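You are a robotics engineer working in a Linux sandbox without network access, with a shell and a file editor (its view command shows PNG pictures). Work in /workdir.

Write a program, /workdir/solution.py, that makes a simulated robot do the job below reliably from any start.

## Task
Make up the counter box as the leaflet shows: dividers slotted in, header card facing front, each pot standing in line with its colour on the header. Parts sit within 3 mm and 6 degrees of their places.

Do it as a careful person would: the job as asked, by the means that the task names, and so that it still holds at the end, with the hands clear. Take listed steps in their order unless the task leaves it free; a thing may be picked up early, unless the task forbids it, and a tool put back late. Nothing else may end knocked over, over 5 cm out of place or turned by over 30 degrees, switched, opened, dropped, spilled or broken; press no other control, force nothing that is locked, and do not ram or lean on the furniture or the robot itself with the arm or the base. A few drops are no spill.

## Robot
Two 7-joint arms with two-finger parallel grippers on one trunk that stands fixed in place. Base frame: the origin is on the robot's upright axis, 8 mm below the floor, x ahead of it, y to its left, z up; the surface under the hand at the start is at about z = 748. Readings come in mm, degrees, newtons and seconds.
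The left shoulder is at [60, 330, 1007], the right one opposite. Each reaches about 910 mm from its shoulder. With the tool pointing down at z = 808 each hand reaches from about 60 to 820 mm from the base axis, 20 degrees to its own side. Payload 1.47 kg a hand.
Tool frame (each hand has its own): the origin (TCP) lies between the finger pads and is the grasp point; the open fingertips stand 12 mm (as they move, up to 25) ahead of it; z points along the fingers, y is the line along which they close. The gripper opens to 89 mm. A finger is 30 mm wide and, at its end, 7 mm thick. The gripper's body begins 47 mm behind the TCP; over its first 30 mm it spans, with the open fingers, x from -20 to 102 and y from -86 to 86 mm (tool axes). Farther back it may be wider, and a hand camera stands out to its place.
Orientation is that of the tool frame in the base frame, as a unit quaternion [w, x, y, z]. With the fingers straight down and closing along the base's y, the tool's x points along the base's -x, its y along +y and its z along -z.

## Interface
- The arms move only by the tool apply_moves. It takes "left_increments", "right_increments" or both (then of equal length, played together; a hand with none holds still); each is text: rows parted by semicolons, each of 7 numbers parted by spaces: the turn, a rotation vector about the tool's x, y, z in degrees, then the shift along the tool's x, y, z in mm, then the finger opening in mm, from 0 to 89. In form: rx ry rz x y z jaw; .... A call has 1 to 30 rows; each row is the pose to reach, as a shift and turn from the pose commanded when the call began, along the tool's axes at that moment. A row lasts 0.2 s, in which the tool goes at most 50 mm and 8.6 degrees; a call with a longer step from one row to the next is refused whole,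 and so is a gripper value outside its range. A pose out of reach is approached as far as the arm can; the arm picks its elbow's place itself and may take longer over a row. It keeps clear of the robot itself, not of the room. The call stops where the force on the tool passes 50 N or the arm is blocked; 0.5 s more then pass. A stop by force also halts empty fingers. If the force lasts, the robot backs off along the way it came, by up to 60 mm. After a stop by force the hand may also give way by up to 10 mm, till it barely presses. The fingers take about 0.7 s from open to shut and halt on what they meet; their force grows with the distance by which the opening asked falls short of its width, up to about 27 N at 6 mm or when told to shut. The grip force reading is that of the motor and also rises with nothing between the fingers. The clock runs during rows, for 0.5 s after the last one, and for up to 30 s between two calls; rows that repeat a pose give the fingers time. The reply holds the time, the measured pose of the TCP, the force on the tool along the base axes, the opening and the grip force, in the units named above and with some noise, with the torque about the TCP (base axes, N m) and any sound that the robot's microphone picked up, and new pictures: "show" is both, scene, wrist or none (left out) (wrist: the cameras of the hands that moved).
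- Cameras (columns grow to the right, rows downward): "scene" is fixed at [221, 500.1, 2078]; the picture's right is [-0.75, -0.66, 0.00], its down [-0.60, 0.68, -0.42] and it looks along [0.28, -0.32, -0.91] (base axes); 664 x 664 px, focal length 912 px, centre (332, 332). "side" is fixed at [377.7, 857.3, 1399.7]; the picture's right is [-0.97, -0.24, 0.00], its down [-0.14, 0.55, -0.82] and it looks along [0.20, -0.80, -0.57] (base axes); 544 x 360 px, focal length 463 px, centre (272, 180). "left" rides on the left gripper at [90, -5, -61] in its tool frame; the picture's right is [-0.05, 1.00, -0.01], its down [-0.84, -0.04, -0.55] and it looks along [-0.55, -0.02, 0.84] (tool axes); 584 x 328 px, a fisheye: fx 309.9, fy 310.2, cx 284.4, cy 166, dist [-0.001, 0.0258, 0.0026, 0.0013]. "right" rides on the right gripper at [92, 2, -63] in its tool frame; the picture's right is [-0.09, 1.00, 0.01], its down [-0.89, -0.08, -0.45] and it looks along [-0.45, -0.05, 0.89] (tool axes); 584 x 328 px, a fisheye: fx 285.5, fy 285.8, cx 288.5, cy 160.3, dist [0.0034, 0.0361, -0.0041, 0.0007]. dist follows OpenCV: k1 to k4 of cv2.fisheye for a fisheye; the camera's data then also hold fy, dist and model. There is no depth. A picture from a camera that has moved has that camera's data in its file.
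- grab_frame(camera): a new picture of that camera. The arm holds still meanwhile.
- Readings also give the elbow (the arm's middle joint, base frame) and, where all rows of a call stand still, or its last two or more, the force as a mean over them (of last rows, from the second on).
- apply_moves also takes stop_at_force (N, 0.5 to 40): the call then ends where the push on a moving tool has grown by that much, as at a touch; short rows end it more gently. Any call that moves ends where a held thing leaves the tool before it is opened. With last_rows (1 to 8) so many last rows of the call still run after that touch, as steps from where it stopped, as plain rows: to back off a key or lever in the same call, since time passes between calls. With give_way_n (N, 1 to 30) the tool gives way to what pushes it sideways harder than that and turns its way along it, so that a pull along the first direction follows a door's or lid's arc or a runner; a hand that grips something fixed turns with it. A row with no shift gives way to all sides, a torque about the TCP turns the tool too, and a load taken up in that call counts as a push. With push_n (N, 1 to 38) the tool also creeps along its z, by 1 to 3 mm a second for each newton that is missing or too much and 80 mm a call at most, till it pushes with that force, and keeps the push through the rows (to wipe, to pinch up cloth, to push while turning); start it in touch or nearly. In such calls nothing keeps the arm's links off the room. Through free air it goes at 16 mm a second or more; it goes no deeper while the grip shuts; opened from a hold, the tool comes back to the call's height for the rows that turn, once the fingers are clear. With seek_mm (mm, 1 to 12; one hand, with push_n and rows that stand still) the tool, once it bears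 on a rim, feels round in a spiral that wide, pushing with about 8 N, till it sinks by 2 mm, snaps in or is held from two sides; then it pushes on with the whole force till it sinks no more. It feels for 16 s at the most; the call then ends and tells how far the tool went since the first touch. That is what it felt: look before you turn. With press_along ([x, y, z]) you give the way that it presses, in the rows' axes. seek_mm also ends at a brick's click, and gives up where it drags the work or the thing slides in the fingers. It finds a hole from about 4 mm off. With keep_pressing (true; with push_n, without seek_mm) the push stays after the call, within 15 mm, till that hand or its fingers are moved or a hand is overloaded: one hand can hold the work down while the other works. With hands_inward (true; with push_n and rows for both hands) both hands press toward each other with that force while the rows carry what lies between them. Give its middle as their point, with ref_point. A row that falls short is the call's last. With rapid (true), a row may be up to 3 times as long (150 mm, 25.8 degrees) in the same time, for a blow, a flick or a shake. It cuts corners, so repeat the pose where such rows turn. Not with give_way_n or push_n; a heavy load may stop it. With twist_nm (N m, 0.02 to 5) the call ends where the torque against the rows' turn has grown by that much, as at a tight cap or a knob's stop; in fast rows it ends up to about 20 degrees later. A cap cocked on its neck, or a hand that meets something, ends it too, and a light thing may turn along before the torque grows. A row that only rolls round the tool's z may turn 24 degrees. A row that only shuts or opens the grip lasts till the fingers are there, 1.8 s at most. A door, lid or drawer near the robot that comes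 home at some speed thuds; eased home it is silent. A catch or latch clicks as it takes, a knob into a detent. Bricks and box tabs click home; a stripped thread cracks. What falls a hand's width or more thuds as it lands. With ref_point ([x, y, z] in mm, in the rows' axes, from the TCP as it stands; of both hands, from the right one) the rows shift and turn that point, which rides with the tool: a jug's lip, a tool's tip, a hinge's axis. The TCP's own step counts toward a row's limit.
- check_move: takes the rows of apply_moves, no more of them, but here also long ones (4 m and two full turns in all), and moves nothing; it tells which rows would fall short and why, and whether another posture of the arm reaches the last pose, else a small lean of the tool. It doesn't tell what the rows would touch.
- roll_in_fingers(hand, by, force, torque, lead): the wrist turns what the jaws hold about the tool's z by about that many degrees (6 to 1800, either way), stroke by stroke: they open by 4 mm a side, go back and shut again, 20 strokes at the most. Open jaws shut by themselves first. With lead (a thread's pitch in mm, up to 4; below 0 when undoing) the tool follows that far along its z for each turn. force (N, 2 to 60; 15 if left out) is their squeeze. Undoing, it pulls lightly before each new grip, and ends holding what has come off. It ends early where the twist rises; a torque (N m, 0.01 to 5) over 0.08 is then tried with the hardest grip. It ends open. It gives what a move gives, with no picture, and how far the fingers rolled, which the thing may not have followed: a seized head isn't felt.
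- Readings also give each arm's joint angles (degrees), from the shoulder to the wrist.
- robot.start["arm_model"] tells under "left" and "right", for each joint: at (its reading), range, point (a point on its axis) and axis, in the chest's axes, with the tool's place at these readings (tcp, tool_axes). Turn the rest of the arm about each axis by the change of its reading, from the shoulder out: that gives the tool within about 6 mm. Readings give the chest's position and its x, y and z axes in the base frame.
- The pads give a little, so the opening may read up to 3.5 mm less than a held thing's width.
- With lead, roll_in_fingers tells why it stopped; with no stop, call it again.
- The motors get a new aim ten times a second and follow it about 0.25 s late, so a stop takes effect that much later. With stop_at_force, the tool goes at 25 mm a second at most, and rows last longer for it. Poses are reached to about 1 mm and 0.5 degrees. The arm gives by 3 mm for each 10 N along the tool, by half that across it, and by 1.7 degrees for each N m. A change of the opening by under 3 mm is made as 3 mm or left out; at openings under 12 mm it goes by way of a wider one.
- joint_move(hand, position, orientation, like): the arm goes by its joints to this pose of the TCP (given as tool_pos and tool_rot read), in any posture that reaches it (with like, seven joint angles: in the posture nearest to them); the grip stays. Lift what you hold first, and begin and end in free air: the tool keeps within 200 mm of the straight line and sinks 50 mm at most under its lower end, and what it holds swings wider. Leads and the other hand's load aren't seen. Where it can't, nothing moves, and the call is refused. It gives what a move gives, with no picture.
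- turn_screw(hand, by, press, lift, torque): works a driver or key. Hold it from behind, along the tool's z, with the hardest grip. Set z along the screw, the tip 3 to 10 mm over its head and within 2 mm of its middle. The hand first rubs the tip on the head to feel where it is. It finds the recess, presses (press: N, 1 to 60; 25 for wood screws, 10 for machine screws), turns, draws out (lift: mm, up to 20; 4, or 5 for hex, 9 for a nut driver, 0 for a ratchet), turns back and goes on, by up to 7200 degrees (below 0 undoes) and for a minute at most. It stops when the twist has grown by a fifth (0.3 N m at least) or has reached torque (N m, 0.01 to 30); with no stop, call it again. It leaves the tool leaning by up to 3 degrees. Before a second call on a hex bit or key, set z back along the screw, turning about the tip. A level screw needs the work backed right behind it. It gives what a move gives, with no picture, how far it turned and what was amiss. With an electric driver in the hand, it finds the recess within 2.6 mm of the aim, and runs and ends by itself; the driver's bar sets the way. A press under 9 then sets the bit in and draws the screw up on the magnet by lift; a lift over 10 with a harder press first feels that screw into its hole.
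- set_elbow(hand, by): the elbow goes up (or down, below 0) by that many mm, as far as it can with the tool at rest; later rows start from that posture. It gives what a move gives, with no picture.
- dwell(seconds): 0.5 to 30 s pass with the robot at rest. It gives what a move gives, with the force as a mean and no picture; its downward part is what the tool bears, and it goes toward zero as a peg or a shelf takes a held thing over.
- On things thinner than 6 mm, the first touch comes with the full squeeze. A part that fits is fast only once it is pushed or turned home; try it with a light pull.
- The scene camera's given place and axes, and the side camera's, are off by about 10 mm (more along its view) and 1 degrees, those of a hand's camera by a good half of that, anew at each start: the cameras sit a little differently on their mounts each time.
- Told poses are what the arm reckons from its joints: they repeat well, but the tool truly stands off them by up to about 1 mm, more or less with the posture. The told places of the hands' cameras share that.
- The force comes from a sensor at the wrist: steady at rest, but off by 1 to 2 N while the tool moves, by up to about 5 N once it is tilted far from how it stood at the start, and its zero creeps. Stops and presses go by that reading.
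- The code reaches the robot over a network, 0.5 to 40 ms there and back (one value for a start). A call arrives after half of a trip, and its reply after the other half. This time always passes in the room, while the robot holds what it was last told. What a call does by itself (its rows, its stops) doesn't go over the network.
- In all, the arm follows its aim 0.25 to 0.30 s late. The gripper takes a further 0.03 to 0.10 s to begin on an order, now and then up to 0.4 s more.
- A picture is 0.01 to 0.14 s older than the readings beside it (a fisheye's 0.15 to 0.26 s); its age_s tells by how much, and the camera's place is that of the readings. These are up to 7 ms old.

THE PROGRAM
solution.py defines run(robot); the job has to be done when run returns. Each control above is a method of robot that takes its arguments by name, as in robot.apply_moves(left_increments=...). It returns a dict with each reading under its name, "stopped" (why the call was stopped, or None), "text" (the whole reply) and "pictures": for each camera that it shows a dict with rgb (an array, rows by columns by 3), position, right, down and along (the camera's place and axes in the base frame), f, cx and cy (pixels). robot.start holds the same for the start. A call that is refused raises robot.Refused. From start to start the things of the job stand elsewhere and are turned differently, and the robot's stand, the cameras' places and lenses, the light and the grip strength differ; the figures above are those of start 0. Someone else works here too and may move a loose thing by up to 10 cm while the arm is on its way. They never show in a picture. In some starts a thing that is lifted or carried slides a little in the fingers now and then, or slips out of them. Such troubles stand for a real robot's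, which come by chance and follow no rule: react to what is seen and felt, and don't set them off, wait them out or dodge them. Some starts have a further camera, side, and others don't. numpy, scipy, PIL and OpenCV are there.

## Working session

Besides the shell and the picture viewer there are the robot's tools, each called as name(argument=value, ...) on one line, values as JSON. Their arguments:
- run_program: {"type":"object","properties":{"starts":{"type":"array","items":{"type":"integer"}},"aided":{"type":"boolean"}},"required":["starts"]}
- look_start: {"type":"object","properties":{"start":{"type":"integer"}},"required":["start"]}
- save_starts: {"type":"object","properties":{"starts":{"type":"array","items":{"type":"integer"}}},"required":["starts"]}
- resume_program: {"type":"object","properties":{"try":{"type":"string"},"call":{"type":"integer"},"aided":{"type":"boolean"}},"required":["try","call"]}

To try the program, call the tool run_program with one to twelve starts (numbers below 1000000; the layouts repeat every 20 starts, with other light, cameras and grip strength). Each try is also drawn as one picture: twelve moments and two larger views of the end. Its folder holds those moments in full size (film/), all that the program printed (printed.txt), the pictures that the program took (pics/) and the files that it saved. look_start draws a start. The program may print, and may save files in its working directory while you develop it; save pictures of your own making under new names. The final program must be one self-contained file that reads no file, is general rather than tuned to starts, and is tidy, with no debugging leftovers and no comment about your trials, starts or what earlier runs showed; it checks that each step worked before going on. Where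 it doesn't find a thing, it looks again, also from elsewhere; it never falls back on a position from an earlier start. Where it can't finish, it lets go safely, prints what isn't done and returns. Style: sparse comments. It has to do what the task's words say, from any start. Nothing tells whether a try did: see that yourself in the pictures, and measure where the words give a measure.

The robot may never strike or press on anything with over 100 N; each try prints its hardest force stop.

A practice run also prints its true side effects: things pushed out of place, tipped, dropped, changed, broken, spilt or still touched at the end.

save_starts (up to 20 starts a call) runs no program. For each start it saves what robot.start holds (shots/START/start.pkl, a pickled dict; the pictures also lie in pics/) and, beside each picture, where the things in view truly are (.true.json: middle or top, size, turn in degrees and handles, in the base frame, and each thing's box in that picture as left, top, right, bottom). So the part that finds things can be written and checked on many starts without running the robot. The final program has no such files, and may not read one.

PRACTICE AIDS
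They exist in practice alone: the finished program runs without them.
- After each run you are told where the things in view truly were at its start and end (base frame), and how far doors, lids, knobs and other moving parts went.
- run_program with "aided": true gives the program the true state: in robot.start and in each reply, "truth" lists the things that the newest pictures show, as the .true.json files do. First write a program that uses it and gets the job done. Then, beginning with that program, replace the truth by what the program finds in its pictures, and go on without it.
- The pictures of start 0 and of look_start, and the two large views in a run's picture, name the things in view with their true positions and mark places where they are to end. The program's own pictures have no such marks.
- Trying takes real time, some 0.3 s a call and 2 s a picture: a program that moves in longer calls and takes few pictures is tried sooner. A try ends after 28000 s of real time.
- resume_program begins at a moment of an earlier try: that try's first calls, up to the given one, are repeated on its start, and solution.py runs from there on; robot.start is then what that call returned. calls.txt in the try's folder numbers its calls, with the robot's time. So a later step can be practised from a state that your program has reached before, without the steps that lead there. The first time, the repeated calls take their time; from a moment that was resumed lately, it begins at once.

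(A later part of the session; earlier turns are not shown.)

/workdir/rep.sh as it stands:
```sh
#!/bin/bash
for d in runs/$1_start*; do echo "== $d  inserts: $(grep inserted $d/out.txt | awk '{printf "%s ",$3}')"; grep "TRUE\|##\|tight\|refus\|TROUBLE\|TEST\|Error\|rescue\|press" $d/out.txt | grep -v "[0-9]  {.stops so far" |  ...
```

run_program(starts=[140,141,142,143,148,149,150,151], aided=true)

```text
start 140: the program ran to its end; ended at 992 s after 645 calls; force stops 0; side effects: none; picture: runs/025_start140/film.png
truly, at the start (base frame, mm): long divider middle [744.0, 78.0, 773.0], turned 95.0 degrees; short divider middle [727.0, -123.0, 773.0], turned -180.0 degrees; short divider middle [727.0, -159.0, 773.0], turned -180.0 degrees; short divider middle [727.0, -195.0, 773.0], turned -180.0 degrees; short divider middle [727.0, -231.0, 773.0], turned 180.0 degrees; header card middle [815.0, 258.0, 817.0], turned -106.0 degrees; red bolt pot middle [672.0, 351.0, 777.0], turned -114.0 degrees; red bolt pot middle [629.0, -124.0, 777.0], turned -72.0 degrees; gold bolt pot middle [464.0, -139.0, 777.0], turned -39.0 degrees; gold bolt pot middle [503.0, 254.0, 777.0], turned 1.0 degrees; green bolt pot middle [587.0, 354.0, 777.0], turned 60.0 degrees; green bolt pot middle [679.0, 426.0, 777.0], turned 136.0 degrees; blue bolt pot middle [623.0, -215.0, 777.0], turned 116.0 degrees; blue bolt pot middle [651.0, 275.0, 777.0], turned 168.0 degrees; purple bolt pot middle [731.0, 248.0, 777.0], turned -164.0 degrees; purple bolt pot middle [550.0, -220.0, 777.0], turned -108.0 degrees
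truly, at the end (base frame, mm): long divider middle [612.0, 85.0, 774.0], turned 86.0 degrees; short divider middle [702.0, -83.0, 752.0], turned 180.0 degrees; short divider middle [727.0, -160.0, 773.0], turned -180.0 degrees; short divider middle [727.0, -196.0, 773.0], turned -180.0 degrees; short divider middle [727.0, -232.0, 773.0], turned -180.0 degrees; header card middle [815.0, 258.0, 817.0], turned -106.0 degrees; red bolt pot middle [672.0, 351.0, 777.0], turned -114.0 degrees; red bolt pot middle [475.0, -5.0, 777.0], turned -72.0 degrees; gold bolt pot middle [464.0, -139.0, 777.0], turned -39.0 degrees; gold bolt pot middle [503.0, 254.0, 777.0], turned 1.0 degrees; green bolt pot middle [587.0, 354.0, 777.0], turned 60.0 degrees; green bolt pot middle [679.0, 426.0, 777.0], turned 136.0 degrees; blue bolt pot middle [623.0, -215.0, 777.0], turned 116.0 degrees; blue bolt pot middle [651.0, 275.0, 777.0], turned 168.0 degrees; purple bolt pot middle [731.0, 248.0, 777.0], turned -164.0 degrees; purple bolt pot middle [550.0, -220.0, 777.0], turned -108.0 degrees
END ok BAD long 275.2 short 22.9/90deg head 418.0/2deg pot 593.6 pots 10

start 141: the program ran to its end; ended at 1111 s after 762 calls; force stops 0; side effects: none; picture: runs/025_start141/film.png
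truly, at the start (base frame, mm): long divider middle [748.0, 15.0, 764.0], turned 91.0 degrees; short divider middle [736.0, -184.0, 764.0], turned -170.0 degrees; short divider middle [742.0, -219.0, 764.0], turned -170.0 degrees; short divider middle [748.0, -255.0, 764.0], turned -170.0 degrees; short divider middle [755.0, -290.0, 764.0], turned -170.0 degrees; header card middle [822.0, 204.0, 808.0], turned -94.0 degrees; red bolt pot middle [673.0, 315.0, 768.0], turned -84.0 degrees; red bolt pot middle [645.0, -209.0, 768.0], turned -58.0 degrees; gold bolt pot middle [466.0, -109.0, 768.0], turned -26.0 degrees; gold bolt pot middle [603.0, 310.0, 768.0], turned 32.0 degrees; green bolt pot middle [460.0, 97.0, 768.0], turned 8.0 degrees; green bolt pot middle [741.0, 281.0, 768.0], turned -42.0 degrees; blue bolt pot middle [654.0, -304.0, 768.0], turned 103.0 degrees; blue bolt pot middle [558.0, 238.0, 768.0], turned 180.0 degrees; purple bolt pot middle [731.0, 205.0, 768.0], turned -174.0 degrees; purple bolt pot middle [542.0, -271.0, 768.0], turned -163.0 degrees
truly, at the end (base frame, mm): long divider middle [625.0, 4.0, 765.0], turned 88.0 degrees; short divider middle [627.0, 83.0, 765.0], turned 178.0 degrees; short divider middle [625.0, 30.0, 765.0], turned 178.0 degrees; short divider middle [624.0, -22.0, 765.0], turned 178.0 degrees; short divider middle [621.0, -76.0, 765.0], turned 178.0 degrees; header card middle [685.0, 2.0, 809.0], turned -92.0 degrees; red bolt pot middle [654.0, 110.0, 775.0], turned -24.0 degrees; red bolt pot middle [602.0, 110.0, 775.0], turned -42.0 degrees; gold bolt pot middle [653.0, 57.0, 775.0], turned -27.0 degrees; gold bolt pot middle [600.0, 58.0, 775.0], turned 127.0 degrees; green bolt pot middle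 [651.0, 3.0, 775.0], turned 68.0 degrees; green bolt pot middle [598.0, 5.0, 775.0], turned 24.0 degrees; blue bolt pot middle [649.0, -50.0, 775.0], turned 89.0 degrees; blue bolt pot middle [596.0, -48.0, 775.0], turned -163.0 degrees; purple bolt pot middle [594.0, -101.0, 775.0], turned 156.0 degrees; purple bolt pot middle [648.0, -103.0, 775.0], turned -103.0 degrees
END ok GOOD long 0.8 short 1.0 head 1.0 pot 1.4 pots 10

start 142: the program ran to its end; ended at 1239 s after 868 calls; force stops 0; side effects: none; picture: runs/025_start142/film.png
truly, at the start (base frame, mm): long divider middle [806.0, 73.0, 772.0], turned 89.0 degrees; short divider middle [762.0, -208.0, 772.0], turned -176.0 degrees; short divider middle [764.0, -244.0, 772.0], turned -176.0 degrees; short divider middle [767.0, -280.0, 772.0], turned -176.0 degrees; short divider middle [770.0, -316.0, 772.0], turned -176.0 degrees; header card middle [916.0, 147.0, 816.0], turned -118.0 degrees; red bolt pot middle [666.0, 276.0, 776.0], turned -100.0 degrees; red bolt pot middle [655.0, -193.0, 776.0], turned -42.0 degrees; gold bolt pot middle [499.0, -145.0, 776.0], turned -91.0 degrees; gold bolt pot middle [513.0, 296.0, 776.0], turned 36.0 degrees; green bolt pot middle [494.0, 163.0, 776.0], turned 27.0 degrees; green bolt pot middle [731.0, 341.0, 776.0], turned -66.0 degrees; blue bolt pot middle [552.0, -187.0, 776.0], turned 99.0 degrees; blue bolt pot middle [598.0, 240.0, 776.0], turned 155.0 degrees; purple bolt pot middle [745.0, 211.0, 776.0], turned -60.0 degrees; purple bolt pot middle [467.0, -224.0, 776.0], turned -86.0 degrees
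truly, at the end (base frame, mm): long divider middle [644.0, 9.0, 773.0], turned 89.0 degrees; short divider middle [645.0, 89.0, 773.0], turned 179.0 degrees; short divider middle [645.0, 36.0, 773.0], turned 179.0 degrees; short divider middle [644.0, -17.0, 773.0], turned -1.0 degrees; short divider middle [643.0, -70.0, 773.0], turned 179.0 degrees; header card middle [704.0, 10.0, 816.0], turned -91.0 degrees; red bolt pot middle [672.0, 115.0, 783.0], turned -39.0 degrees; red bolt pot middle [620.0, 117.0, 783.0], turned -57.0 degrees; gold bolt pot middle [619.0, 63.0, 783.0], turned -91.0 degrees; gold bolt pot middle [672.0, 63.0, 783.0], turned 35.0 degrees; green bolt pot middle [618.0, 11.0, 783.0], turned 111.0 degrees; green bolt pot middle [671.0, 10.0, 783.0], turned 121.0 degrees; blue bolt pot middle [670.0, -45.0, 783.0], turned 99.0 degrees; blue bolt pot middle [617.0, -44.0, 783.0], turned 154.0 degrees; purple bolt pot middle [617.0, -96.0, 783.0], turned -175.0 degrees; purple bolt pot middle [670.0, -97.0, 783.0], turned -25.0 degrees
END ok GOOD long 0.6 short 0.4 head 1.4 pot 1.4 pots 10

start 143: the program ran to its end; ended at 1180 s after 822 calls; force stops 0; side effects: none; picture: runs/025_start143/film.png
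truly, at the start (base frame, mm): long divider middle [754.0, -6.0, 770.0], turned 79.0 degrees; short divider middle [735.0, -224.0, 770.0], turned -175.0 degrees; short divider middle [737.0, -259.0, 770.0], turned -175.0 degrees; short divider middle [740.0, -295.0, 770.0], turned -175.0 degrees; short divider middle [743.0, -331.0, 770.0], turned -175.0 degrees; header card middle [839.0, 210.0, 813.0], turned -99.0 degrees; red bolt pot middle [689.0, 271.0, 774.0], turned -88.0 degrees; red bolt pot middle [636.0, -206.0, 774.0], turned -42.0 degrees; gold bolt pot middle [511.0, -91.0, 774.0], turned -30.0 degrees; gold bolt pot middle [520.0, 258.0, 774.0], turned 4.0 degrees; green bolt pot middle [586.0, 233.0, 774.0], turned 38.0 degrees; green bolt pot middle [758.0, 299.0, 774.0], turned 102.0 degrees; blue bolt pot middle [633.0, -315.0, 774.0], turned 147.0 degrees; blue bolt pot middle [678.0, 202.0, 774.0], turned 166.0 degrees; purple bolt pot middle [750.0, 218.0, 774.0], turned 132.0 degrees; purple bolt pot middle [518.0, -190.0, 774.0], turned -91.0 degrees
truly, at the end (base frame, mm): long divider middle [637.0, -8.0, 771.0], turned 86.0 degrees; short divider middle [642.0, 72.0, 771.0], turned 176.0 degrees; short divider middle [639.0, 19.0, 771.0], turned 176.0 degrees; short divider middle [635.0, -34.0, 771.0], turned 176.0 degrees; short divider middle [631.0, -87.0, 771.0], turned 176.0 degrees; header card middle [697.0, -13.0, 814.0], turned -94.0 degrees; red bolt pot middle [619.0, 100.0, 781.0], turned -178.0 degrees; red bolt pot middle [672.0, 96.0, 781.0], turned 18.0 degrees; gold bolt pot middle [668.0, 42.0, 781.0], turned -105.0 degrees; gold bolt pot middle [615.0, 47.0, 781.0], turned 2.0 degrees; green bolt pot middle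 [664.0, -9.0, 781.0], turned 53.0 degrees; green bolt pot middle [610.0, -5.0, 781.0], turned 57.0 degrees; blue bolt pot middle [660.0, -62.0, 781.0], turned 147.0 degrees; blue bolt pot middle [606.0, -59.0, 781.0], turned 167.0 degrees; purple bolt pot middle [604.0, -111.0, 781.0], turned 56.0 degrees; purple bolt pot middle [656.0, -116.0, 781.0], turned -31.0 degrees
END ok GOOD long 0.6 short 0.4 head 1.5 pot 1.9 pots 10

start 148: the program ran to its end; ended at 852 s after 613 calls; force stops 0; side effects: none; picture: runs/025_start148/film.png
truly, at the start (base frame, mm): long divider middle [762.0, -84.0, 771.0], turned 84.0 degrees; short divider middle [742.0, -258.0, 771.0], turned 171.0 degrees; short divider middle [736.0, -294.0, 771.0], turned -8.0 degrees; short divider middle [731.0, -329.0, 771.0], turned 171.0 degrees; short divider middle [726.0, -365.0, 771.0], turned 171.0 degrees; header card middle [823.0, 199.0, 815.0], turned -99.0 degrees; red bolt pot middle [671.0, 258.0, 775.0], turned -95.0 degrees; red bolt pot middle [635.0, -235.0, 775.0], turned -55.0 degrees; gold bolt pot middle [484.0, -118.0, 775.0], turned -38.0 degrees; gold bolt pot middle [470.0, 182.0, 775.0], turned -12.0 degrees; green bolt pot middle [565.0, 200.0, 775.0], turned 83.0 degrees; green bolt pot middle [742.0, 240.0, 775.0], turned 96.0 degrees; blue bolt pot middle [606.0, -322.0, 775.0], turned 143.0 degrees; blue bolt pot middle [670.0, 177.0, 775.0], turned 169.0 degrees; purple bolt pot middle [747.0, 118.0, 775.0], turned -158.0 degrees; purple bolt pot middle [482.0, -295.0, 775.0], turned -95.0 degrees
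truly, at the end (base frame, mm): long divider middle [616.0, -29.0, 772.0], turned 84.0 degrees; short divider middle [624.0, 50.0, 772.0], turned 175.0 degrees; short divider middle [619.0, -3.0, 772.0], turned -5.0 degrees; short divider middle [613.0, -56.0, 772.0], turned 175.0 degrees; short divider middle [722.0, -364.0, 771.0], turned 172.0 degrees; header card middle [823.0, 199.0, 815.0], turned -99.0 degrees; red bolt pot middle [671.0, 258.0, 775.0], turned -95.0 degrees; red bolt pot middle [635.0, -235.0, 775.0], turned -55.0 degrees; gold bolt pot middle [484.0, -118.0, 775.0], turned -38.0 degrees; gold bolt pot middle [470.0, 182.0, 775.0], turned -12.0 degrees; green bolt pot middle [565.0, 200.0, 775.0], turned 83.0 degrees; green bolt pot middle [742.0, 240.0, 775.0], turned 96.0 degrees; blue bolt pot middle [606.0, -322.0, 775.0], turned 143.0 degrees; blue bolt pot middle [670.0, 177.0, 775.0], turned 169.0 degrees; purple bolt pot middle [747.0, 118.0, 775.0], turned -158.0 degrees; purple bolt pot middle [482.0, -295.0, 775.0], turned -95.0 degrees
END ok BAD long 70.3 short 202.3 head 303.9/2deg pot 335.3 pots 10

start 149: the program ran to its end; ended at 1323 s after 939 calls; force stops 0; side effects: none; picture: runs/025_start149/film.png
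truly, at the start (base frame, mm): long divider middle [748.0, 0.0, 772.0], turned 100.0 degrees; short divider middle [771.0, -226.0, 772.0], turned -179.0 degrees; short divider middle [772.0, -262.0, 772.0], turned -178.0 degrees; short divider middle [773.0, -298.0, 772.0], turned -178.0 degrees; short divider middle [775.0, -334.0, 772.0], turned -178.0 degrees; header card middle [784.0, 182.0, 816.0], turned -80.0 degrees; red bolt pot middle [622.0, 265.0, 776.0], turned -63.0 degrees; red bolt pot middle [679.0, -225.0, 776.0], turned -27.0 degrees; gold bolt pot middle [483.0, -234.0, 776.0], turned -30.0 degrees; gold bolt pot middle [488.0, 138.0, 776.0], turned -7.0 degrees; green bolt pot middle [491.0, 28.0, 776.0], turned 96.0 degrees; green bolt pot middle [713.0, 287.0, 776.0], turned 52.0 degrees; blue bolt pot middle [660.0, -359.0, 776.0], turned 170.0 degrees; blue bolt pot middle [589.0, 206.0, 776.0], turned -166.0 degrees; purple bolt pot middle [682.0, 213.0, 776.0], turned -150.0 degrees; purple bolt pot middle [466.0, -293.0, 776.0], turned -97.0 degrees
truly, at the end (base frame, mm): long divider middle [621.0, -34.0, 773.0], turned 93.0 degrees; short divider middle [616.0, 46.0, 773.0], turned -176.0 degrees; short divider middle [620.0, -7.0, 773.0], turned -177.0 degrees; short divider middle [623.0, -61.0, 773.0], turned -177.0 degrees; short divider middle [626.0, -113.0, 773.0], turned -177.0 degrees; header card middle [682.0, -30.0, 817.0], turned -87.0 degrees; red bolt pot middle [642.0, 75.0, 783.0], turned -139.0 degrees; red bolt pot middle [589.0, 71.0, 783.0], turned -32.0 degrees; gold bolt pot middle [592.0, 18.0, 783.0], turned -75.0 degrees; gold bolt pot middle [646.0, 21.0, 783.0], turned 173.0 degrees; green bolt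 pot middle [648.0, -32.0, 783.0], turned 38.0 degrees; green bolt pot middle [595.0, -36.0, 783.0], turned -9.0 degrees; blue bolt pot middle [650.0, -85.0, 783.0], turned -54.0 degrees; blue bolt pot middle [598.0, -88.0, 783.0], turned 179.0 degrees; purple bolt pot middle [601.0, -141.0, 783.0], turned 1.0 degrees; purple bolt pot middle [654.0, -138.0, 783.0], turned -22.0 degrees
END ok GOOD long 0.4 short 0.8 head 1.0 pot 1.6 pots 10

start 150: the program ran to its end; ended at 799 s after 577 calls; force stops 0; side effects: none; picture: runs/025_start150/film.png
truly, at the start (base frame, mm): long divider middle [739.0, -147.0, 773.0], turned 78.0 degrees; short divider middle [703.0, -343.0, 773.0], turned -178.0 degrees; short divider middle [704.0, -379.0, 773.0], turned -178.0 degrees; short divider middle [705.0, -415.0, 773.0], turned -178.0 degrees; short divider middle [706.0, -451.0, 773.0], turned -178.0 degrees; header card middle [838.0, 69.0, 816.0], turned -90.0 degrees; red bolt pot middle [684.0, 167.0, 777.0], turned -99.0 degrees; red bolt pot middle [612.0, -341.0, 777.0], turned -80.0 degrees; gold bolt pot middle [460.0, -322.0, 777.0], turned -74.0 degrees; gold bolt pot middle [527.0, 116.0, 777.0], turned -9.0 degrees; green bolt pot middle [510.0, 36.0, 777.0], turned -77.0 degrees; green bolt pot middle [752.0, 127.0, 777.0], turned 96.0 degrees; blue bolt pot middle [609.0, -411.0, 777.0], turned 110.0 degrees; blue bolt pot middle [623.0, 90.0, 777.0], turned 136.0 degrees; purple bolt pot middle [760.0, 58.0, 777.0], turned 175.0 degrees; purple bolt pot middle [535.0, -394.0, 777.0], turned -145.0 degrees
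truly, at the end (base frame, mm): long divider middle [614.0, -138.0, 774.0], turned 80.0 degrees; short divider middle [628.0, -60.0, 774.0], turned 170.0 degrees; short divider middle [704.0, -378.0, 773.0], turned -178.0 degrees; short divider middle [705.0, -415.0, 773.0], turned -178.0 degrees; short divider middle [706.0, -451.0, 773.0], turned -178.0 degrees; header card middle [838.0, 69.0, 816.0], turned -90.0 degrees; red bolt pot middle [684.0, 167.0, 777.0], turned -99.0 degrees; red bolt pot middle [612.0, -341.0, 777.0], turned -80.0 degrees; gold bolt pot middle [460.0, -322.0, 777.0], turned -74.0 degrees; gold bolt pot middle [527.0, 116.0, 777.0], turned -9.0 degrees; green bolt pot middle [510.0, 36.0, 777.0], turned -77.0 degrees; green bolt pot middle [752.0, 127.0, 777.0], turned 96.0 degrees; blue bolt pot middle [609.0, -411.0, 777.0], turned 110.0 degrees; blue bolt pot middle [623.0, 90.0, 777.0], turned 136.0 degrees; purple bolt pot middle [760.0, 58.0, 777.0], turned 175.0 degrees; purple bolt pot middle [535.0, -394.0, 777.0], turned -145.0 degrees
END ok BAD long 201.2 short 192.7 head 394.8/2deg pot 483.9 pots 10

start 151: the program ran to its end; ended at 1122 s after 770 calls; force stops 0; side effects: none; picture: runs/025_start151/film.png
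truly, at the start (base frame, mm): long divider middle [772.0, 7.0, 762.0], turned 70.0 degrees; short divider middle [727.0, -222.0, 762.0], turned -169.0 degrees; short divider middle [734.0, -257.0, 762.0], turned -169.0 degrees; short divider middle [741.0, -293.0, 762.0], turned -169.0 degrees; short divider middle [748.0, -328.0, 762.0], turned -169.0 degrees; header card middle [880.0, 147.0, 805.0], turned -84.0 degrees; red bolt pot middle [686.0, 257.0, 766.0], turned -90.0 degrees; red bolt pot middle [638.0, -212.0, 766.0], turned -63.0 degrees; gold bolt pot middle [448.0, -195.0, 766.0], turned -43.0 degrees; gold bolt pot middle [484.0, 203.0, 766.0], turned 17.0 degrees; green bolt pot middle [605.0, 211.0, 766.0], turned 111.0 degrees; green bolt pot middle [740.0, 266.0, 766.0], turned 94.0 degrees; blue bolt pot middle [620.0, -310.0, 766.0], turned 141.0 degrees; blue bolt pot middle [656.0, 200.0, 766.0], turned 169.0 degrees; purple bolt pot middle [746.0, 209.0, 766.0], turned -163.0 degrees; purple bolt pot middle [546.0, -315.0, 766.0], turned -107.0 degrees
truly, at the end (base frame, mm): long divider middle [632.0, -18.0, 763.0], turned 85.0 degrees; short divider middle [639.0, 62.0, 763.0], turned 175.0 degrees; short divider middle [682.0, -185.0, 741.0], turned -173.0 degrees; short divider middle [741.0, -293.0, 762.0], turned -169.0 degrees; short divider middle [748.0, -328.0, 762.0], turned -169.0 degrees; header card middle [880.0, 147.0, 805.0], turned -84.0 degrees; red bolt pot middle [686.0, 257.0, 766.0], turned -90.0 degrees; red bolt pot middle [502.0, -6.0, 766.0], turned -63.0 degrees; gold bolt pot middle [448.0, -195.0, 766.0], turned -43.0 degrees; gold bolt pot middle [484.0, 203.0, 766.0], turned 17.0 degrees; green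 bolt pot middle [605.0, 211.0, 766.0], turned 111.0 degrees; green bolt pot middle [740.0, 266.0, 766.0], turned 94.0 degrees; blue bolt pot middle [620.0, -310.0, 766.0], turned 141.0 degrees; blue bolt pot middle [656.0, 200.0, 766.0], turned 169.0 degrees; purple bolt pot middle [746.0, 209.0, 766.0], turned -163.0 degrees; purple bolt pot middle [546.0, -315.0, 766.0], turned -107.0 degrees
END ok BAD long 182.2 short 176.6/82deg head 337.7/2deg pot 489.0 pots 10
```

```bash
cd /workdir && ./rep.sh 025 150 | cut -c1-170 | head -230
```

```text
== runs/025_start140  inserts: 0.4 
TEST drop short divider 5 18
TROUBLE test drop
TRUE new short divider [702. -83. 752.] yaw 180.0 tilt 90 [748.0, 755.0] in box [ 103. -160.  -45.]
rescue: card at [702. -83. 753.] -1 91
rescue plan red pot [ 629. -125.  777.] axis [0. 0. 1.] right 0.7 slant 0 jaw 58 tips [ 0.  0. 21.] z [ 0.  0. -1.] rest 0.5
pic 44 rescue r call 192 t 291.8 [19, 33, 0, 92, 0, 54, 20]
TRUE new red [475.  -5. 777.] yaw -72.0 tilt 0 [748.0, 806.0] in box [-130. -100.  -20.]
rescue: card at [702. -83. 753.] 0 90
TROUBLE no hand can get at the short divider
rescue: card at [702. -83. 753.] -1 91
TROUBLE no hand can get at the short divider
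rescue: card at [702. -83. 753.] -1 90
TROUBLE no hand can get at the short divider
rescue: card at [702. -83. 753.] -1 90
TROUBLE no hand can get at the short divider
swing refused it found no way there; nothing moved
rescue: card at [702. -83. 753.] -1 90
TROUBLE no hand can get at the short divider
rescue: card at [702. -83. 753.] 0 91
TROUBLE no hand can get at the short divider
rescue: card at [702. -83. 752.] -1 89
TROUBLE no hand can get at the short divider
== runs/025_start141  inserts: 0.0 0.3 -0.9 0.4 -0.0 
TRUE hold short divider [ 1.6  0.5 -2.2] tilt 0
TEST drop short divider 16 16
TROUBLE test drop
rescue: card at [621. -22. 765.] -2 1
pressed -1.0 r t 333.3 F [-2.7, -1.4, 7.4] gap 0.0 slack 82 [29, 43, 0, 81, 0, 55, 30] 
TRUE new blue [ 611. -261.  769.] yaw 104.0 tilt 0 [740.0, 798.0] in box [  -4. -265.  -20.]
TROUBLE the blue pot is not where it was
TEST drop gold pot 13 17
TROUBLE test drop
TRUE new gold [590. 197. 758.] yaw -2.0 tilt 89 [736.0, 780.0] in box [-42. 192. -31.]
TEST drop blue pot 18 19
TROUBLE test drop
TEST drop green pot 11 20
TROUBLE test drop
TRUE new green [687. 241. 758.] yaw -12.0 tilt 89 [736.0, 780.0] in box [ 54. 240. -31.]
rescue plan green pot [687. 240. 758.] axis [0.06 1.   0.07] left 3.0 slant 60 jaw 58 tips [ 8.  0. 26.] z [-0.05 -0.43 -0.9 ] rest 1.2
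pic 130 rescue l call 593 t 859.3 [-17, 46, 20, 81, 12, 58, 77]
TRUE new green [445.  10. 769.] yaw 99.0 tilt 0 [740.0, 798.0] in box [-180.    0.  -20.]
rescue plan gold pot [591. 197. 756.] axis [0.   0.99 0.15] left 2.9 slant 60 jaw 58 tips [ 8.  0. 38.] z [-0.01 -0.37 -0.93] rest 0.9
pic 137 rescue l call 642 t 937.0 [-12, 26, 17, 112, 20, 43, 78]
TRUE new gold [495.  11. 769.] yaw -173.0 tilt 0 [739.0, 798.0] in box [-130.    3.  -20.]
== runs/025_start142  inserts: -0.2 -0.0 0.6 -0.2 0.7 41.4 0.3 
TRUE hold long divider [1.8 0.5 3.7] tilt 7
TRUE hold long divider [0.8 0.5 3.8] tilt 7
pressed -0.6 r t 132.9 F [-2.1, -0.5, 8.0] gap 0.0 slack 73 [17, 45, 11, 77, -9, 57, -57] 
pressed -0.7 r t 139.3 F [-1.4, -1.5, 6.9] gap 0.0 slack 43 [21, 53, 16, 65, -5, 57, -55] 
TEST drop short divider 5 17
TROUBLE test drop
TRUE new short divider [ 743. -210.  768.] yaw -175.0 tilt 90 [767.0, 770.0] in box [ 102. -218.  -28.]
rescue: card at [ 743. -210.  769.] 5 89
rescue plan right tips [-30.   9.  19.] z [-0.01  0.01 -1.  ] (0, 50, 38.0)
TROUBLE the fingers missed the short divider
rescue: card at [ 743. -210.  769.] 5 90
rescue plan right tips [-30.   9.  19.] z [ 0.01  0.01 -1.  ] (0, 50, 38.0)
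TRUE hold short divider [0.2 2.3 0.3] tilt 31
pressed -0.5 r t 549.5 F [-1.7, -1.3, 7.5] gap 0.0 slack 84 [21, 42, 3, 81, -2, 55, 26] 
TEST drop green pot 6 16
TROUBLE test drop
TRUE new green [510.  83. 766.] yaw -13.0 tilt 89 [739.0, 792.0] in box [-135.   72.  -30.]
TEST drop green pot 14 21
TROUBLE test drop
TRUE new green [685. 146. 825.] yaw -100.0 tilt 0 [796.0, 854.0] in box [ 39. 137.  29.]
rescue plan green pot [685. 146. 824.] axis [-0.02 -0.04  1.  ] left 1.0 slant 0 jaw 58 tips [ 0.  0. 21.] z [ 0.02  0.04 -1.  ] rest 0.8
pic 121 rescue l call 567 t 808.6 [19, 39, -3, 74, 0, 65, 7]
TRUE new green [514. -38. 776.] yaw -180.0 tilt 0 [747.0, 805.0] in box [-130.  -49.  -20.]
TEST drop purple pot 4 20
TROUBLE test drop
TRUE new purple [707. 244. 766.] yaw -127.0 tilt 89 [740.0, 792.0] in box [ 59. 235. -30.]
rescue plan green pot [510.  83. 765.] axis [-0.26 -0.96  0.08] left 2.1 slant 60 jaw 58 tips [ 8.  0. 26.] z [ 0.08  0.43 -0.9 ] rest 0.7
pic 150 rescue l call 720 t 1023.9 [43, 29, -3, 102, -22, 63, -52]
TRUE new green [464.  13. 776.] yaw 65.0 tilt 0 [747.0, 805.0] in box [-180.    1.  -20.]
rescue plan purple pot [708. 242. 765.] axis [-0.77  0.64  0.08] left 5.0 slant -30 jaw 58 tips [ 4. -1. 34.] z [ 0.65 -0.51 -0.57] rest 0.8
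pic 157 rescue l call 769 t 1098.6 [-36, 36, 38, 116, 108, 18, -156]
TRUE new purple [515.  12. 776.] yaw -114.0 tilt 0 [747.0, 805.0] in box [-129.    1.  -20.]
TRUE hold header card [-4.  -0.4 -9.6] tilt 5
== runs/025_start143  inserts: 0.4 0.5 0.6 15.3 0.7 40.9 -0.0 
TEST drop short divider 4 17
TROUBLE test drop
TRUE new short divider [ 721. -249.  784.] yaw -175.0 tilt 0 [765.0, 803.0] in box [ 100. -234.   -9.]
swing refused it found no way there; nothing moved
rescue: card at [ 721. -250.  783.] 5 1
rescue plan right tips [-36.   0.  23.] z [ 0.26  0.01 -0.97] (0, 16, 3)
TRUE hold short divider [-0.1  0.7 -0.5] tilt 41
TRUE hold short divider [-0.2  0.4  0.1] tilt 41
TRUE hold short divider [-0.3  0.   0.1] tilt 41
TRUE hold short divider [-0.1  0.9 -0.3] tilt 41
TROUBLE no hand has the short divider by its top edge
TRUE hold short divider [-0.6  0.2  0. ] tilt 41
pressed 0.4 r t 433.1 F [-3.3, -1.6, 7.9] gap 0.0 slack 75 [18, 44, 12, 78, -10, 57, 36] 
TEST drop gold pot 15 15
TROUBLE test drop
TRUE new gold [674.  43. 800.] yaw -35.0 tilt 44 [762.0, 838.0] in box [32. 54.  7.]
swing refused it found no way there; nothing moved
rescue plan gold pot [675.  43. 799.] axis [ 0.62 -0.05  0.78] left 1.3 slant 45 jaw 58 tips [ 6.  2. 36.] z [ 0.11 -0.07 -0.99] rest 0.6
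pic 89 rescue l call 395 t 594.6 [24, 40, 0, 76, 1, 55, 15]
TRUE new gold [508.   7. 774.] yaw -104.0 tilt 0 [745.0, 803.0] in box [-131.    6.  -19.]
TEST drop gold pot 14 16
TROUBLE test drop
TEST drop red pot 5 14
TROUBLE test drop
TRUE new red [649. 304. 763.] yaw -131.0 tilt 89 [736.0, 791.0] in box [-12. 312. -30.]
rescue plan red pot [649. 303. 763.] axis [-0.72  0.68  0.1 ] left 3.3 slant -30 jaw 58 tips [ 4. -0. 22.] z [ 0.58 -0.56 -0.59] rest 0.8
pic 149 rescue l call 720 t 1037.0 [-44, 30, 35, 124, 90, 28, -142]
TRUE new red [509.   2. 774.] yaw -133.0 tilt 0 [745.0, 803.0] in box [-130.    1.  -19.]
TRUE hold header card [-1.2 -0.2 -2.7] tilt 0
== runs/025_start148  inserts: 0.6 0.5 1.0 -0.3 
## call 158 218.9 row 1 (right hand): the held thing left the tool
TEST drop short divider 5 17
TROUBLE test drop
TRUE new short divider [ 722. -364.  771.] yaw 172.0 tilt 0 [752.0, 791.0] in box [ 137. -324.  -24.]
swing refused it found no way there; nothing moved
## call 214 296.4  {'left hand out of reach, approached as far as the arm can': 'row 10 (row 10: the arm would meet the other arm; shor
TROUBLE the left arm was stopped on its way: left hand out of reach, approached as far as the arm can
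swing refused it found no way there; nothing moved
## call 280 387.6  {'left hand out of reach, approached as far as the arm can': 'row 10 (row 10: the arm would meet the other arm; shor
TROUBLE the left arm was stopped on its way: left hand out of reach, approached as far as the arm can
swing refused it found no way there; nothing moved
## call 346 477.9  {'left hand out of reach, approached as far as the arm can': 'row 10 (row 10: the arm would meet the other arm; shor
TROUBLE the left arm was stopped on its way: left hand out of reach, approached as far as the arm can
swing refused it found no way there; nothing moved
## call 412 569.9  {'left hand out of reach, approached as far as the arm can': 'row 10 (row 10: the arm would meet the other arm; shor
TROUBLE the left arm was stopped on its way: left hand out of reach, approached as far as the arm can
swing refused it found no way there; nothing moved
## call 478 663.4  {'left hand out of reach, approached as far as the arm can': 'row 10 (row 10: the arm would meet the other arm; shor
TROUBLE the left arm was stopped on its way: left hand out of reach, approached as far as the arm can
swing refused it found no way there; nothing moved
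## call 544 754.3  {'left hand out of reach, approached as far as the arm can': 'row 10 (row 10: the arm would meet the other arm; shor
TROUBLE the left arm was stopped on its way: left hand out of reach, approached as far as the arm can
swing refused it found no way there; nothing moved
## call 610 846.5  {'left hand out of reach, approached as far as the arm can': 'row 10 (row 10: the arm would meet the other arm; shor
TROUBLE the left arm was stopped on its way: left hand out of reach, approached as far as the arm can
== runs/025_start149  inserts: -0.2 -0.3 0.2 1.0 0.8 -0.3 
TEST drop short divider 5 18
TROUBLE test drop
TRUE new short divider [ 745. -174.  751.] yaw -165.0 tilt 90 [747.0, 754.0] in box [ 115. -148.  -46.]
rescue: card at [ 746. -173.  751.] 16 89
rescue plan right tips [45. -2. 19.] z [ 0.33  0.09 -0.94] (0, 44, 38.0)
TRUE hold short divider [ 0.6  1.1 -0.1] tilt 64
TRUE hold short divider [0.4 2.5 0.2] tilt 64
TRUE hold short divider [ 0.6  1.1 -0.1] tilt 64
TEST drop blue pot 16 18
TROUBLE test drop
TRUE new blue [ 650. -142.  802.] yaw -161.0 tilt 51 [764.0, 840.0] in box [  23. -110.    5.]
rescue plan blue pot [ 649. -142.  800.] axis [ 0.04 -0.72  0.69] right 2.6 slant -45 jaw 58 tips [ 6.  2. 45.] z [ 0.05  0.02 -1.  ] rest 1.0
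pic 80 rescue r call 365 t 519.4 [14, 29, 2, 92, 0, 54, -79]
TRUE new blue [442. -41. 776.] yaw -158.0 tilt 0 [747.0, 805.0] in box [-179.    4.  -21.]
TEST drop red pot 15 19
TROUBLE test drop
TRUE new red [654. -38. 799.] yaw 15.0 tilt 49 [763.0, 836.0] in box [33. -6.  2.]
rescue plan red pot [654. -39. 798.] axis [ 0.01 -0.69  0.72] left 2.0 slant 45 jaw 58 tips [ 5.  3. 45.] z [ 0.1  -0.02 -0.99] rest 0.8
pic 103 rescue l call 482 t 685.9 [33, 48, 0, 62, -3, 63, -47]
TRUE new red [437. -44. 776.] yaw 99.0 tilt 0 [747.0, 805.0] in box [-184.    1.  -21.]
TEST drop red pot 8 17
TROUBLE test drop
TRUE new red [510.  52. 766.] yaw 22.0 tilt 89 [746.0, 786.0] in box [-105.   92.  -31.]
## call 627 887.4 row 5 (left hand): the held thing left the tool
TROUBLE the purple pot slipped out of the fingers
TRUE new purple [617. 166. 766.] yaw -77.0 tilt 89 [739.0, 793.0] in box [  8. 200. -31.]
rescue plan purple pot [619. 167. 766.] axis [-0.97 -0.25  0.06] right 5.8 slant -45 jaw 58 tips [ 1.  0. 41.] z [ 0.69 -0.   -0.73] rest 0.8
pic 154 rescue r call 743 t 1044.3 [74, 47, -31, 92, -35, 23, 67]
TRUE new purple [435.  59. 776.] yaw -44.0 tilt 0 [747.0, 805.0] in box [-180.  104.  -21.]
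rescue plan red pot [512.  52. 765.] axis [0.14 0.98 0.11] right 4.5 slant 60 jaw 58 tips [ 1. -0. 30.] z [ 0.19 -0.44 -0.88] rest 0.3
pic 161 rescue r call 796 t 1124.8 [66, 47, -20, 75, -10, 72, -21]
TRUE new red [438.   6. 776.] yaw 13.0 tilt 0 [747.0, 805.0] in box [-180.   51.  -21.]
== runs/025_start150  inserts: 0.1 0.5 
TRUE hold long divider [ 1.   0.1 -2.7] tilt 3
TRUE hold short divider [-0.4 -0.3 -3.3] tilt 3
TEST drop short divider 3 17
TROUBLE test drop
swing refused it found no way there; nothing moved
## call 178 247.7  {'left hand out of reach, approached as far as the arm can': 'row 9 (row 9: the arm would meet the other arm; short 
TROUBLE the left arm was stopped on its way: left hand out of reach, approached as far as the arm can
swing refused it found no way there; nothing moved
## call 244 337.3  {'left hand out of reach, approached as far as the arm can': 'row 9 (row 9: the arm would meet the other arm; short 
TROUBLE the left arm was stopped on its way: left hand out of reach, approached as far as the arm can
swing refused it found no way there; nothing moved
## call 310 429.1  {'left hand out of reach, approached as far as the arm can': 'row 9 (row 9: the arm would meet the other arm; short 
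TROUBLE the left arm was stopped on its way: left hand out of reach, approached as far as the arm can
swing refused it found no way there; nothing moved
## call 376 520.7  {'left hand out of reach, approached as far as the arm can': 'row 9 (row 9: the arm would meet the other arm; short 
TROUBLE the left arm was stopped on its way: left hand out of reach, approached as far as the arm can
swing refused it found no way there; nothing moved
## call 442 611.6  {'left hand out of reach, approached as far as the arm can': 'row 9 (row 9: the arm would meet the other arm; short 
TROUBLE the left arm was stopped on its way: left hand out of reach, approached as far as the arm can
swing refused it found no way there; nothing moved
## call 508 702.9  {'left hand out of reach, approached as far as the arm can': 'row 9 (row 9: the arm would meet the other arm; short 
TROUBLE the left arm was stopped on its way: left hand out of reach, approached as far as the arm can
swing refused it found no way there; nothing moved
## call 574 792.6  {'left hand out of reach, approached as far as the arm can': 'row 9 (row 9: the arm would meet the other arm; short 
TROUBLE the left arm was stopped on its way: left hand out of reach, approached as far as the arm can
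== runs/025_start151  inserts: 0.7 0.6 
TEST drop short divider 5 17
TROUBLE test drop
TRUE new short divider [ 711. -181.  740.] yaw -170.0 tilt 88 [737.0, 744.0] in box [  94. -155.  -45.]
rescue: card at [ 710. -181.  741.] 9 88
rescue plan red pot [ 638. -212.  766.] axis [0. 0. 1.] right 0.8 slant 0 jaw 58 tips [ 0.  0. 21.] z [ 0.  0. -1.] rest 0.6
pic 48 rescue r call 210 t 301.9 [10, 31, 0, 97, 0, 51, 11]
TRUE new red [502.  -6. 766.] yaw -63.0 tilt 0 [737.0, 795.0] in box [-130.    0.  -19.]
rescue: card at [ 711. -181.  741.] 10 86
rescue push right [ 775.88 -169.88  765.68] [-88.75 -14.96   0.  ]
TRUE new short divider [ 684. -188.  741.] yaw -168.0 tilt 83 [737.0, 745.0] in box [  68. -164.  -44.]
rescue: card at [ 684. -188.  741.] 12 82
rescue plan right tips [-45.   1.  19.] z [ 0.13  0.17 -0.98] (0, 50, 38.0)
## call 291 435.6 row 2 (right hand): the held thing left the tool
TROUBLE the fingers missed the short divider
rescue: card at [ 683. -186.  741.] 21 83
rescue plan right tips [-45.   4.  19.] z [-0.04  0.12 -0.99] (0, 50, 38.0)
TROUBLE the fingers missed the short divider
TRUE new short divider [ 681. -185.  741.] yaw -173.0 tilt 82 [737.0, 746.0] in box [  65. -162.  -44.]
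rescue: card at [ 681. -185.  741.] 7 82
rescue plan right tips [-45.  -4.  19.] z [ 0.48  0.19 -0.86] (0, 44, 38.0)
TROUBLE the fingers missed the short divider
rescue: card at [ 680. -185.  741.] 7 81
rescue plan right tips [-45.  -4.  19.] z [ 0.48  0.2  -0.86] (0, 44, 38.0)
TROUBLE the fingers missed the short divider
rescue: card at [ 681. -186.  742.] 7 81
rescue plan right tips [-45.  -4.  19.] z [ 0.48  0.2  -0.86] (0, 44, 38.0)
TROUBLE the fingers missed the short divider
rescue: card at [ 681. -185.  741.] 6 81
rescue plan right tips [-45.  -4.  19.] z [ 0.47  0.2  -0.86] (0, 44, 38.0)
TROUBLE the fingers missed the short divider
rescue: card at [ 682. -185.  742.] 6 79
rescue plan right tips [-45.  -4.  19.] z [ 0.47  0.22 -0.86] (0, 44, 38.0)
TROUBLE the fingers missed the short divider
```

```bash
cd /workdir && cat lg.py && grep -n "pic\|rescue" runs/025_start140/out.txt | sed -n 28,60p; grep -n "pic\|rescue\|miss\|grasp" runs/025_start151/out.txt | sed -n 36,100p
```

```text
from st import *
import time,types
class FR:
    def __init__(s,d): s.start=d
def load_log(run):
    L=pickle.load(open(f'/workdir/runs/{run}/log.pkl','rb')); meta=L[-1]; rb=FR(meta['start'])
    arms={h:Arm(rb,h) for h in('left','right')}
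    V=[]
    for p in L[:-1]:
        if p['cam'] in arms:
            a=arms[p['cam']]; pp,R,g=p['arms'][a.name]; q=Rotation.from_matrix(R).as_quat()
            a.reply={f'{a.name}_tool_pos':pp,f'{a.name}_tool_rot':[q[3],*q[:3]],f'{a.name}_finger_gap':g}
            v=View(p,a)
        else: v=View(p)
        v.tag=p['tag']; v.cam=p['cam']; v.log=p; V.append(v)
    return V,arms,meta
def draw(v,pts,scale=2,col=(255,0,255),im=None,uv=False):
    if im is None: im=cv2.resize(v.rgb[...,::-1].astype(np.uint8),None,fx=scale,fy=scale,interpolation=cv2.INTER_CUBIC)
    for u in (pts if uv else v.project(pts)):
        if np.abs(u).max()<2000: cv2.circle(im,tuple(np.rint(((u+.5)*scale-.5)*16).astype(int)),14,col,-1,cv2.LINE_AA,4)
    return im
def crop(v,pts,pts2=None,size=440):
    uv=v.project(pts); c=(uv.min(0)+uv.max(0))/2; sc=int(np.clip(size/(np.ptp(uv,axis=0).max()+25),1,6)); im=draw(v,pts,sc)
    if pts2 is not None: draw(v,pts2,sc,(0,255,0),im)
    return cv2.getRectSubPix(im,(size,size*2//3),tuple(c*sc))
def sheet(ims,n=2,name='tmp/a.png'):
    h=max(i.shape[0] for i in ims); w=max(i.shape[1] for i in ims)
    ims=[np.pad(i,((0,h-i.shape[0]),(0,w-i.shape[1]),(0,0))) for i in ims]; ims+=[ims[0]*0]*(-len(ims)%n)
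    cv2.imwrite('/workdir/'+name,np.vstack([np.hstack(ims[i:i+n]) for i in range(0,len(ims),n)]))

KINDS={k.name:k for k in(LONG,SHORT,HEADER)}
class Log:
    def __init__(s,run):
        s.L=pickle.load(open((glob.glob(f'/workdir/runs/{run}/log.pkl') or glob.glob(f'/workdir/runs/{run}*/log.pkl'))[0],'rb')); s.start=s.L[-1]['start']
    def __len__(s): return len(s.L)-1
    def bench(s,i):
        p=dict(s.L[i]); p['rgb']=cv2.imdecode(p['rgb'],1); b=Bench(FR(s.start))
        for a in b.arms:
            pp,R,g=p['arms'][a.name]; q=Rotation.from_matrix(R).as_quat()
            a.reply={f'{a.name}_tool_pos':pp,f'{a.name}_tool_rot':[q[3],*q[:3]],f'{a.name}_finger_gap':g}
            if a.name in p['hold']: a.hold=Pose(*p['hold'][a.name])
            later=[q for q in s.L[i:-1] if q['cam']==a.name and q['box']] or [q for q in s.L[:-1] if q['cam']==a.name and q['box']]
            a.board=.37
            if later: a.mount=later[0]['mount']; a.box=b.box.pose=Pose(*later[0]['box'])
            if a.name==p['cam']: arm=a
        for n,pp,R in p['things']:
            if n in KINDS: b.things.append(Thing(n,Pose(pp,R),[KINDS[n].block],KINDS[n]))
            elif n=='rack':
                k=[HEADER,SHORT,LONG][sum(t.name=='rack' for t in b.things)]; b.things.append(Thing(n,Pose(pp,R),rack_bars(k)))
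            elif 'pot' in n: b.things.append(Thing(n,Pose(pp,R),POT,n.split()[0]))
        v=View(p,arm); v.tag=p['tag']; v.truth=p['truth']
        return b,v
    def view(s,i): return s.bench(i)[1]
    def img(s,i,scale=1.5):
        v=s.view(i); im=draw(v,np.zeros((0,3)),scale); cv2.putText(im,f'{i} {v.tag} {v.arm.name}',(3,14),0,.5,(0,255,255)); return im
if __name__=='__main__':
    L=Log(sys.argv[1]); ids=[int(i) for i in sys.argv[2:]]; sheet([L.img(i,1.4 if len(ids)<7 else 1) for i in ids],2 if len(ids)<7 else 3)
52:   pic 27 overview r call 126 t 183.2 [50, -10, -43, 134, -38, 12, 35]
53:   pic 28 overview r call 129 t 186.1 [26, -27, 0, 145, -17, 32, 29]
54:   pic 29 views_round l call 134 t 193.6 [-28, 15, 24, 122, 73, 58, -129]
55:   pic 30 views_round l call 138 t 199.5 [7, 1, 16, 129, -23, 15, 30]
56:   pic 31 views_round l call 141 t 203.2 [81, 35, -33, 97, -47, 70, 121]
57:   pic 32 overview l call 145 t 207.9 [62, 14, -54, 130, -10, -13, 23]
58:   pic 33 overview l call 148 t 211.0 [15, 2, -20, 127, 22, 5, -23]
59:   pic 34 overview l call 151 t 213.7 [0, -28, 0, 149, 0, 24, 0]
62:   pic 35 views_round l call 154 t 222.8 [-20, 51, 46, 93, 49, 33, -113]
63:   pic 36 views_round l call 158 t 228.7 [26, 34, 7, 93, -32, 21, 39]
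64:   pic 37 views_round l call 162 t 234.8 [78, 64, -41, 67, -35, 57, 108]
65:   pic 38 views_round r call 168 t 246.3 [69, 54, -35, 76, -36, 63, 112]
66:   pic 39 views_round r call 172 t 251.9 [0, 24, 22, 108, -38, 20, 38]
67:   pic 40 views_round r call 176 t 257.9 [-33, 40, 42, 103, 54, 39, -118]
70:   rescue: card at [702. -83. 753.] -1 91
71:   pic 41 views_round r call 180 t 272.7 [82, 44, -44, 102, -38, 54, 120]
72:   pic 42 views_round r call 184 t 278.1 [-5, 11, 22, 129, -44, 9, 45]
73:   pic 43 views_round r call 188 t 284.8 [-29, 26, 26, 119, 72, 49, -134]
74:   rescue plan red pot [ 629. -125.  777.] axis [0. 0. 1.] right 0.7 slant 0 jaw 58 tips [ 0.  0. 21.] z [ 0.  0. -1.] rest 0.5
75:   pic 44 rescue r call 192 t 291.8 [19, 33, 0, 92, 0, 54, 20]
77:   pic 45 views_round r call 211 t 319.1 [68, 52, -33, 79, -38, 64, 113]
79:   pic 46 views_round r call 215 t 323.8 [-2, 23, 24, 110, -40, 19, 40]
80:   pic 47 views_round r call 219 t 329.7 [-32, 38, 39, 104, 57, 42, -120]
81:   pic 48 views_round l call 225 t 338.8 [-19, 51, 47, 93, 48, 32, -112]
82:   pic 49 views_round l call 229 t 345.6 [25, 35, 10, 91, -35, 23, 41]
83:   pic 50 views_round l call 233 t 349.9 [78, 65, -42, 65, -33, 58, 107]
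86:   rescue: card at [702. -83. 753.] 0 90
88:   pic 51 views_round l call 237 t 363.6 [-26, 14, 22, 123, 73, 59, -130]
89:   pic 52 views_round l call 241 t 369.6 [5, 1, 19, 129, -23, 14, 30]
90:   pic 53 views_round l call 244 t 373.5 [81, 35, -33, 97, -47, 70, 121]
91:   pic 54 overview l call 248 t 378.2 [62, 14, -54, 130, -11, -13, 23]
92:   pic 55 overview l call 251 t 381.4 [16, 2, -21, 127, 20, 5, -21]
93:   pic 56 overview l call 254 t 384.0 [0, -28, 0, 149, 0, 24, 0]
71:   pic 35 views_round l call 159 t 222.1 [81, 53, -37, 68, -25, 73, 105]
72:   pic 36 overview l call 163 t 226.2 [26, 14, -7, 113, -49, 10, 58]
73:   pic 37 overview l call 166 t 229.1 [3, 3, 0, 121, -7, 18, 9]
74:   pic 38 overview l call 169 t 231.7 [16, -20, 0, 138, -8, 36, 17]
77:   pic 39 views_round l call 172 t 240.3 [0, 56, 39, 77, 33, 31, -92]
78:   pic 40 views_round l call 176 t 245.4 [46, 50, -5, 63, -7, 37, 22]
79:   pic 41 views_round l call 180 t 250.3 [81, 67, -42, 66, -37, 39, 103]
80:   pic 42 views_round r call 186 t 260.2 [61, 45, -33, 91, -40, 56, 115]
81:   pic 43 views_round r call 190 t 264.8 [-18, 20, 30, 115, -31, 21, 29]
82:   pic 44 views_round r call 194 t 270.6 [-49, 38, 44, 107, 46, 41, -116]
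85:   rescue: card at [ 710. -181.  741.] 9 88
86:   pic 45 views_round r call 198 t 283.9 [75, 39, -43, 109, -40, 49, 121]
87:   pic 46 views_round r call 202 t 289.4 [17, 7, -5, 134, -10, 9, 15]
88:   pic 47 views_round r call 206 t 295.2 [-63, 35, 54, 122, 48, 37, -123]
89:   rescue plan red pot [ 638. -212.  766.] axis [0. 0. 1.] right 0.8 slant 0 jaw 58 tips [ 0.  0. 21.] z [ 0.  0. -1.] rest 0.6
90:   pic 48 rescue r call 210 t 301.9 [10, 31, 0, 97, 0, 51, 11]
92:   pic 49 views_round r call 225 t 325.1 [62, 46, -33, 89, -39, 57, 114]
94:   pic 50 views_round r call 229 t 329.8 [-14, 20, 29, 115, -31, 21, 30]
95:   pic 51 views_round r call 233 t 335.4 [-46, 37, 42, 107, 48, 41, -117]
96:   pic 52 views_round l call 239 t 344.1 [-3, 53, 39, 82, 37, 31, -96]
97:   pic 53 views_round l call 243 t 349.3 [44, 50, -3, 61, -8, 43, 24]
98:   pic 54 views_round l call 247 t 353.9 [84, 64, -44, 74, -39, 36, 105]
101:   rescue: card at [ 711. -181.  741.] 10 86
102:   rescue push right [ 775.88 -169.88  765.68] [-88.75 -14.96   0.  ]
104:   pic 55 views_round r call 259 t 386.4 [60, 29, -19, 108, -53, 62, 128]
106:   pic 56 views_round r call 263 t 391.5 [30, 2, -16, 136, -10, 13, 15]
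107:   pic 57 views_round r call 267 t 397.1 [-42, 20, 29, 124, 64, 51, -131]
108:   pic 58 views_round l call 273 t 406.0 [-8, 45, 46, 100, 46, 24, -104]
109:   pic 59 views_round l call 277 t 411.5 [57, 37, -13, 84, -3, 34, 25]
110:   pic 60 views_round l call 281 t 416.2 [87, 59, -35, 72, -40, 51, 108]
113:   rescue: card at [ 684. -188.  741.] 12 82
114:   rescue plan right tips [-45.   1.  19.] z [ 0.13  0.17 -0.98] (0, 50, 38.0)
115:   pic 61 pick_up r call 287 t 429.6 [3, 28, 7, 109, 9, 33, -9]
118:   missed r t 435.6 F [0.2, -0.4, 1.1] gap 0.0 slack 172 [4, 34, 7, 108, 9, 28, -9] stopped in row 2 (right hand): the held thing left the tool; the comma
119:TROUBLE the fingers missed the short divider
120:   pic 62 views_round r call 297 t 443.5 [71, 43, -21, 79, -42, 74, 115]
121:   pic 63 views_round r call 301 t 447.8 [9, 11, 22, 115, -22, 29, 31]
122:   pic 64 views_round r call 304 t 452.7 [-25, 19, 33, 118, 65, 47, -120]
123:   pic 65 overview r call 308 t 458.9 [27, 8, -16, 122, -55, 3, 61]
124:   pic 66 overview r call 311 t 462.2 [-42, -8, 41, 133, 17, 15, -14]
125:   pic 67 overview r call 314 t 465.3 [13, -30, 0, 146, -7, 36, 14]
126:   pic 68 views_round l call 319 t 472.2 [-24, 19, 35, 117, 63, 44, -118]
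127:   pic 69 views_round l call 323 t 477.8 [25, 13, 10, 110, -18, 32, 30]
128:   pic 70 views_round l call 326 t 481.2 [81, 53, -37, 68, -25, 73, 105]
129:   pic 71 overview l call 330 t 485.3 [26, 14, -8, 113, -50, 9, 59]
130:   pic 72 overview l call 333 t 488.4 [4, 3, 0, 121, -7, 18, 10]
131:   pic 73 overview l call 336 t 490.8 [16, -20, 0, 138, -8, 36, 17]
134:   pic 74 views_round l call 339 t 499.8 [-4, 51, 41, 87, 39, 29, -98]
135:   pic 75 views_round l call 343 t 505.3 [47, 46, -5, 69, -8, 39, 25]
136:   pic 76 views_round l call 347 t 511.3 [84, 71, -47, 59, -21, 50, 96]
137:   pic 77 views_round r call 353 t 521.6 [71, 44, -41, 96, -35, 53, 114]
138:   pic 78 views_round r call 357 t 526.3 [-8, 14, 22, 122, -24, 18, 25]
139:   pic 79 views_round r call 361 t 531.9 [-46, 32, 40, 113, 54, 44, -122]
142:   rescue: card at [ 683. -186.  741.] 21 83
143:   rescue plan right tips [-45.   4.  19.] z [-0.04  0.12 -0.99] (0, 50, 38.0)
144:   pic 80 pick_up r call 365 t 542.0 [1, 35, 9, 94, 1, 50, -13]
146:   grasp short 2.2 r t 546.5 F [0.0, -0.3, 0.6] gap 50.0 slack 126 [2, 40, 9, 95, 1, 45, -13] stopped in row 4 (right hand): the force on the tool changed by as muc
147:   missed r t 549.0 F [0.3, -1.6, 2.4] gap 0.0 slack 127 [1, 39, 9, 95, 1, 45, -13] 
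148:TROUBLE the fingers missed the short divider
149:   pic 81 views_round r call 376 t 557.3 [72, 43, -22, 79, -42, 73, 114]
151:   pic 82 views_round r call 380 t 561.6 [9, 11, 23, 115, -22, 29, 31]
152:   pic 83 views_round r call 383 t 566.4 [-25, 19, 33, 118, 65, 47, -120]
153:   pic 84 overview r call 387 t 572.6 [27, 8, -16, 122, -54, 3, 60]
154:   pic 85 overview r call 390 t 576.0 [-42, -8, 41, 133, 16, 15, -12]
155:   pic 86 overview r call 393 t 579.1 [13, -30, 0, 146, -7, 36, 15]
```

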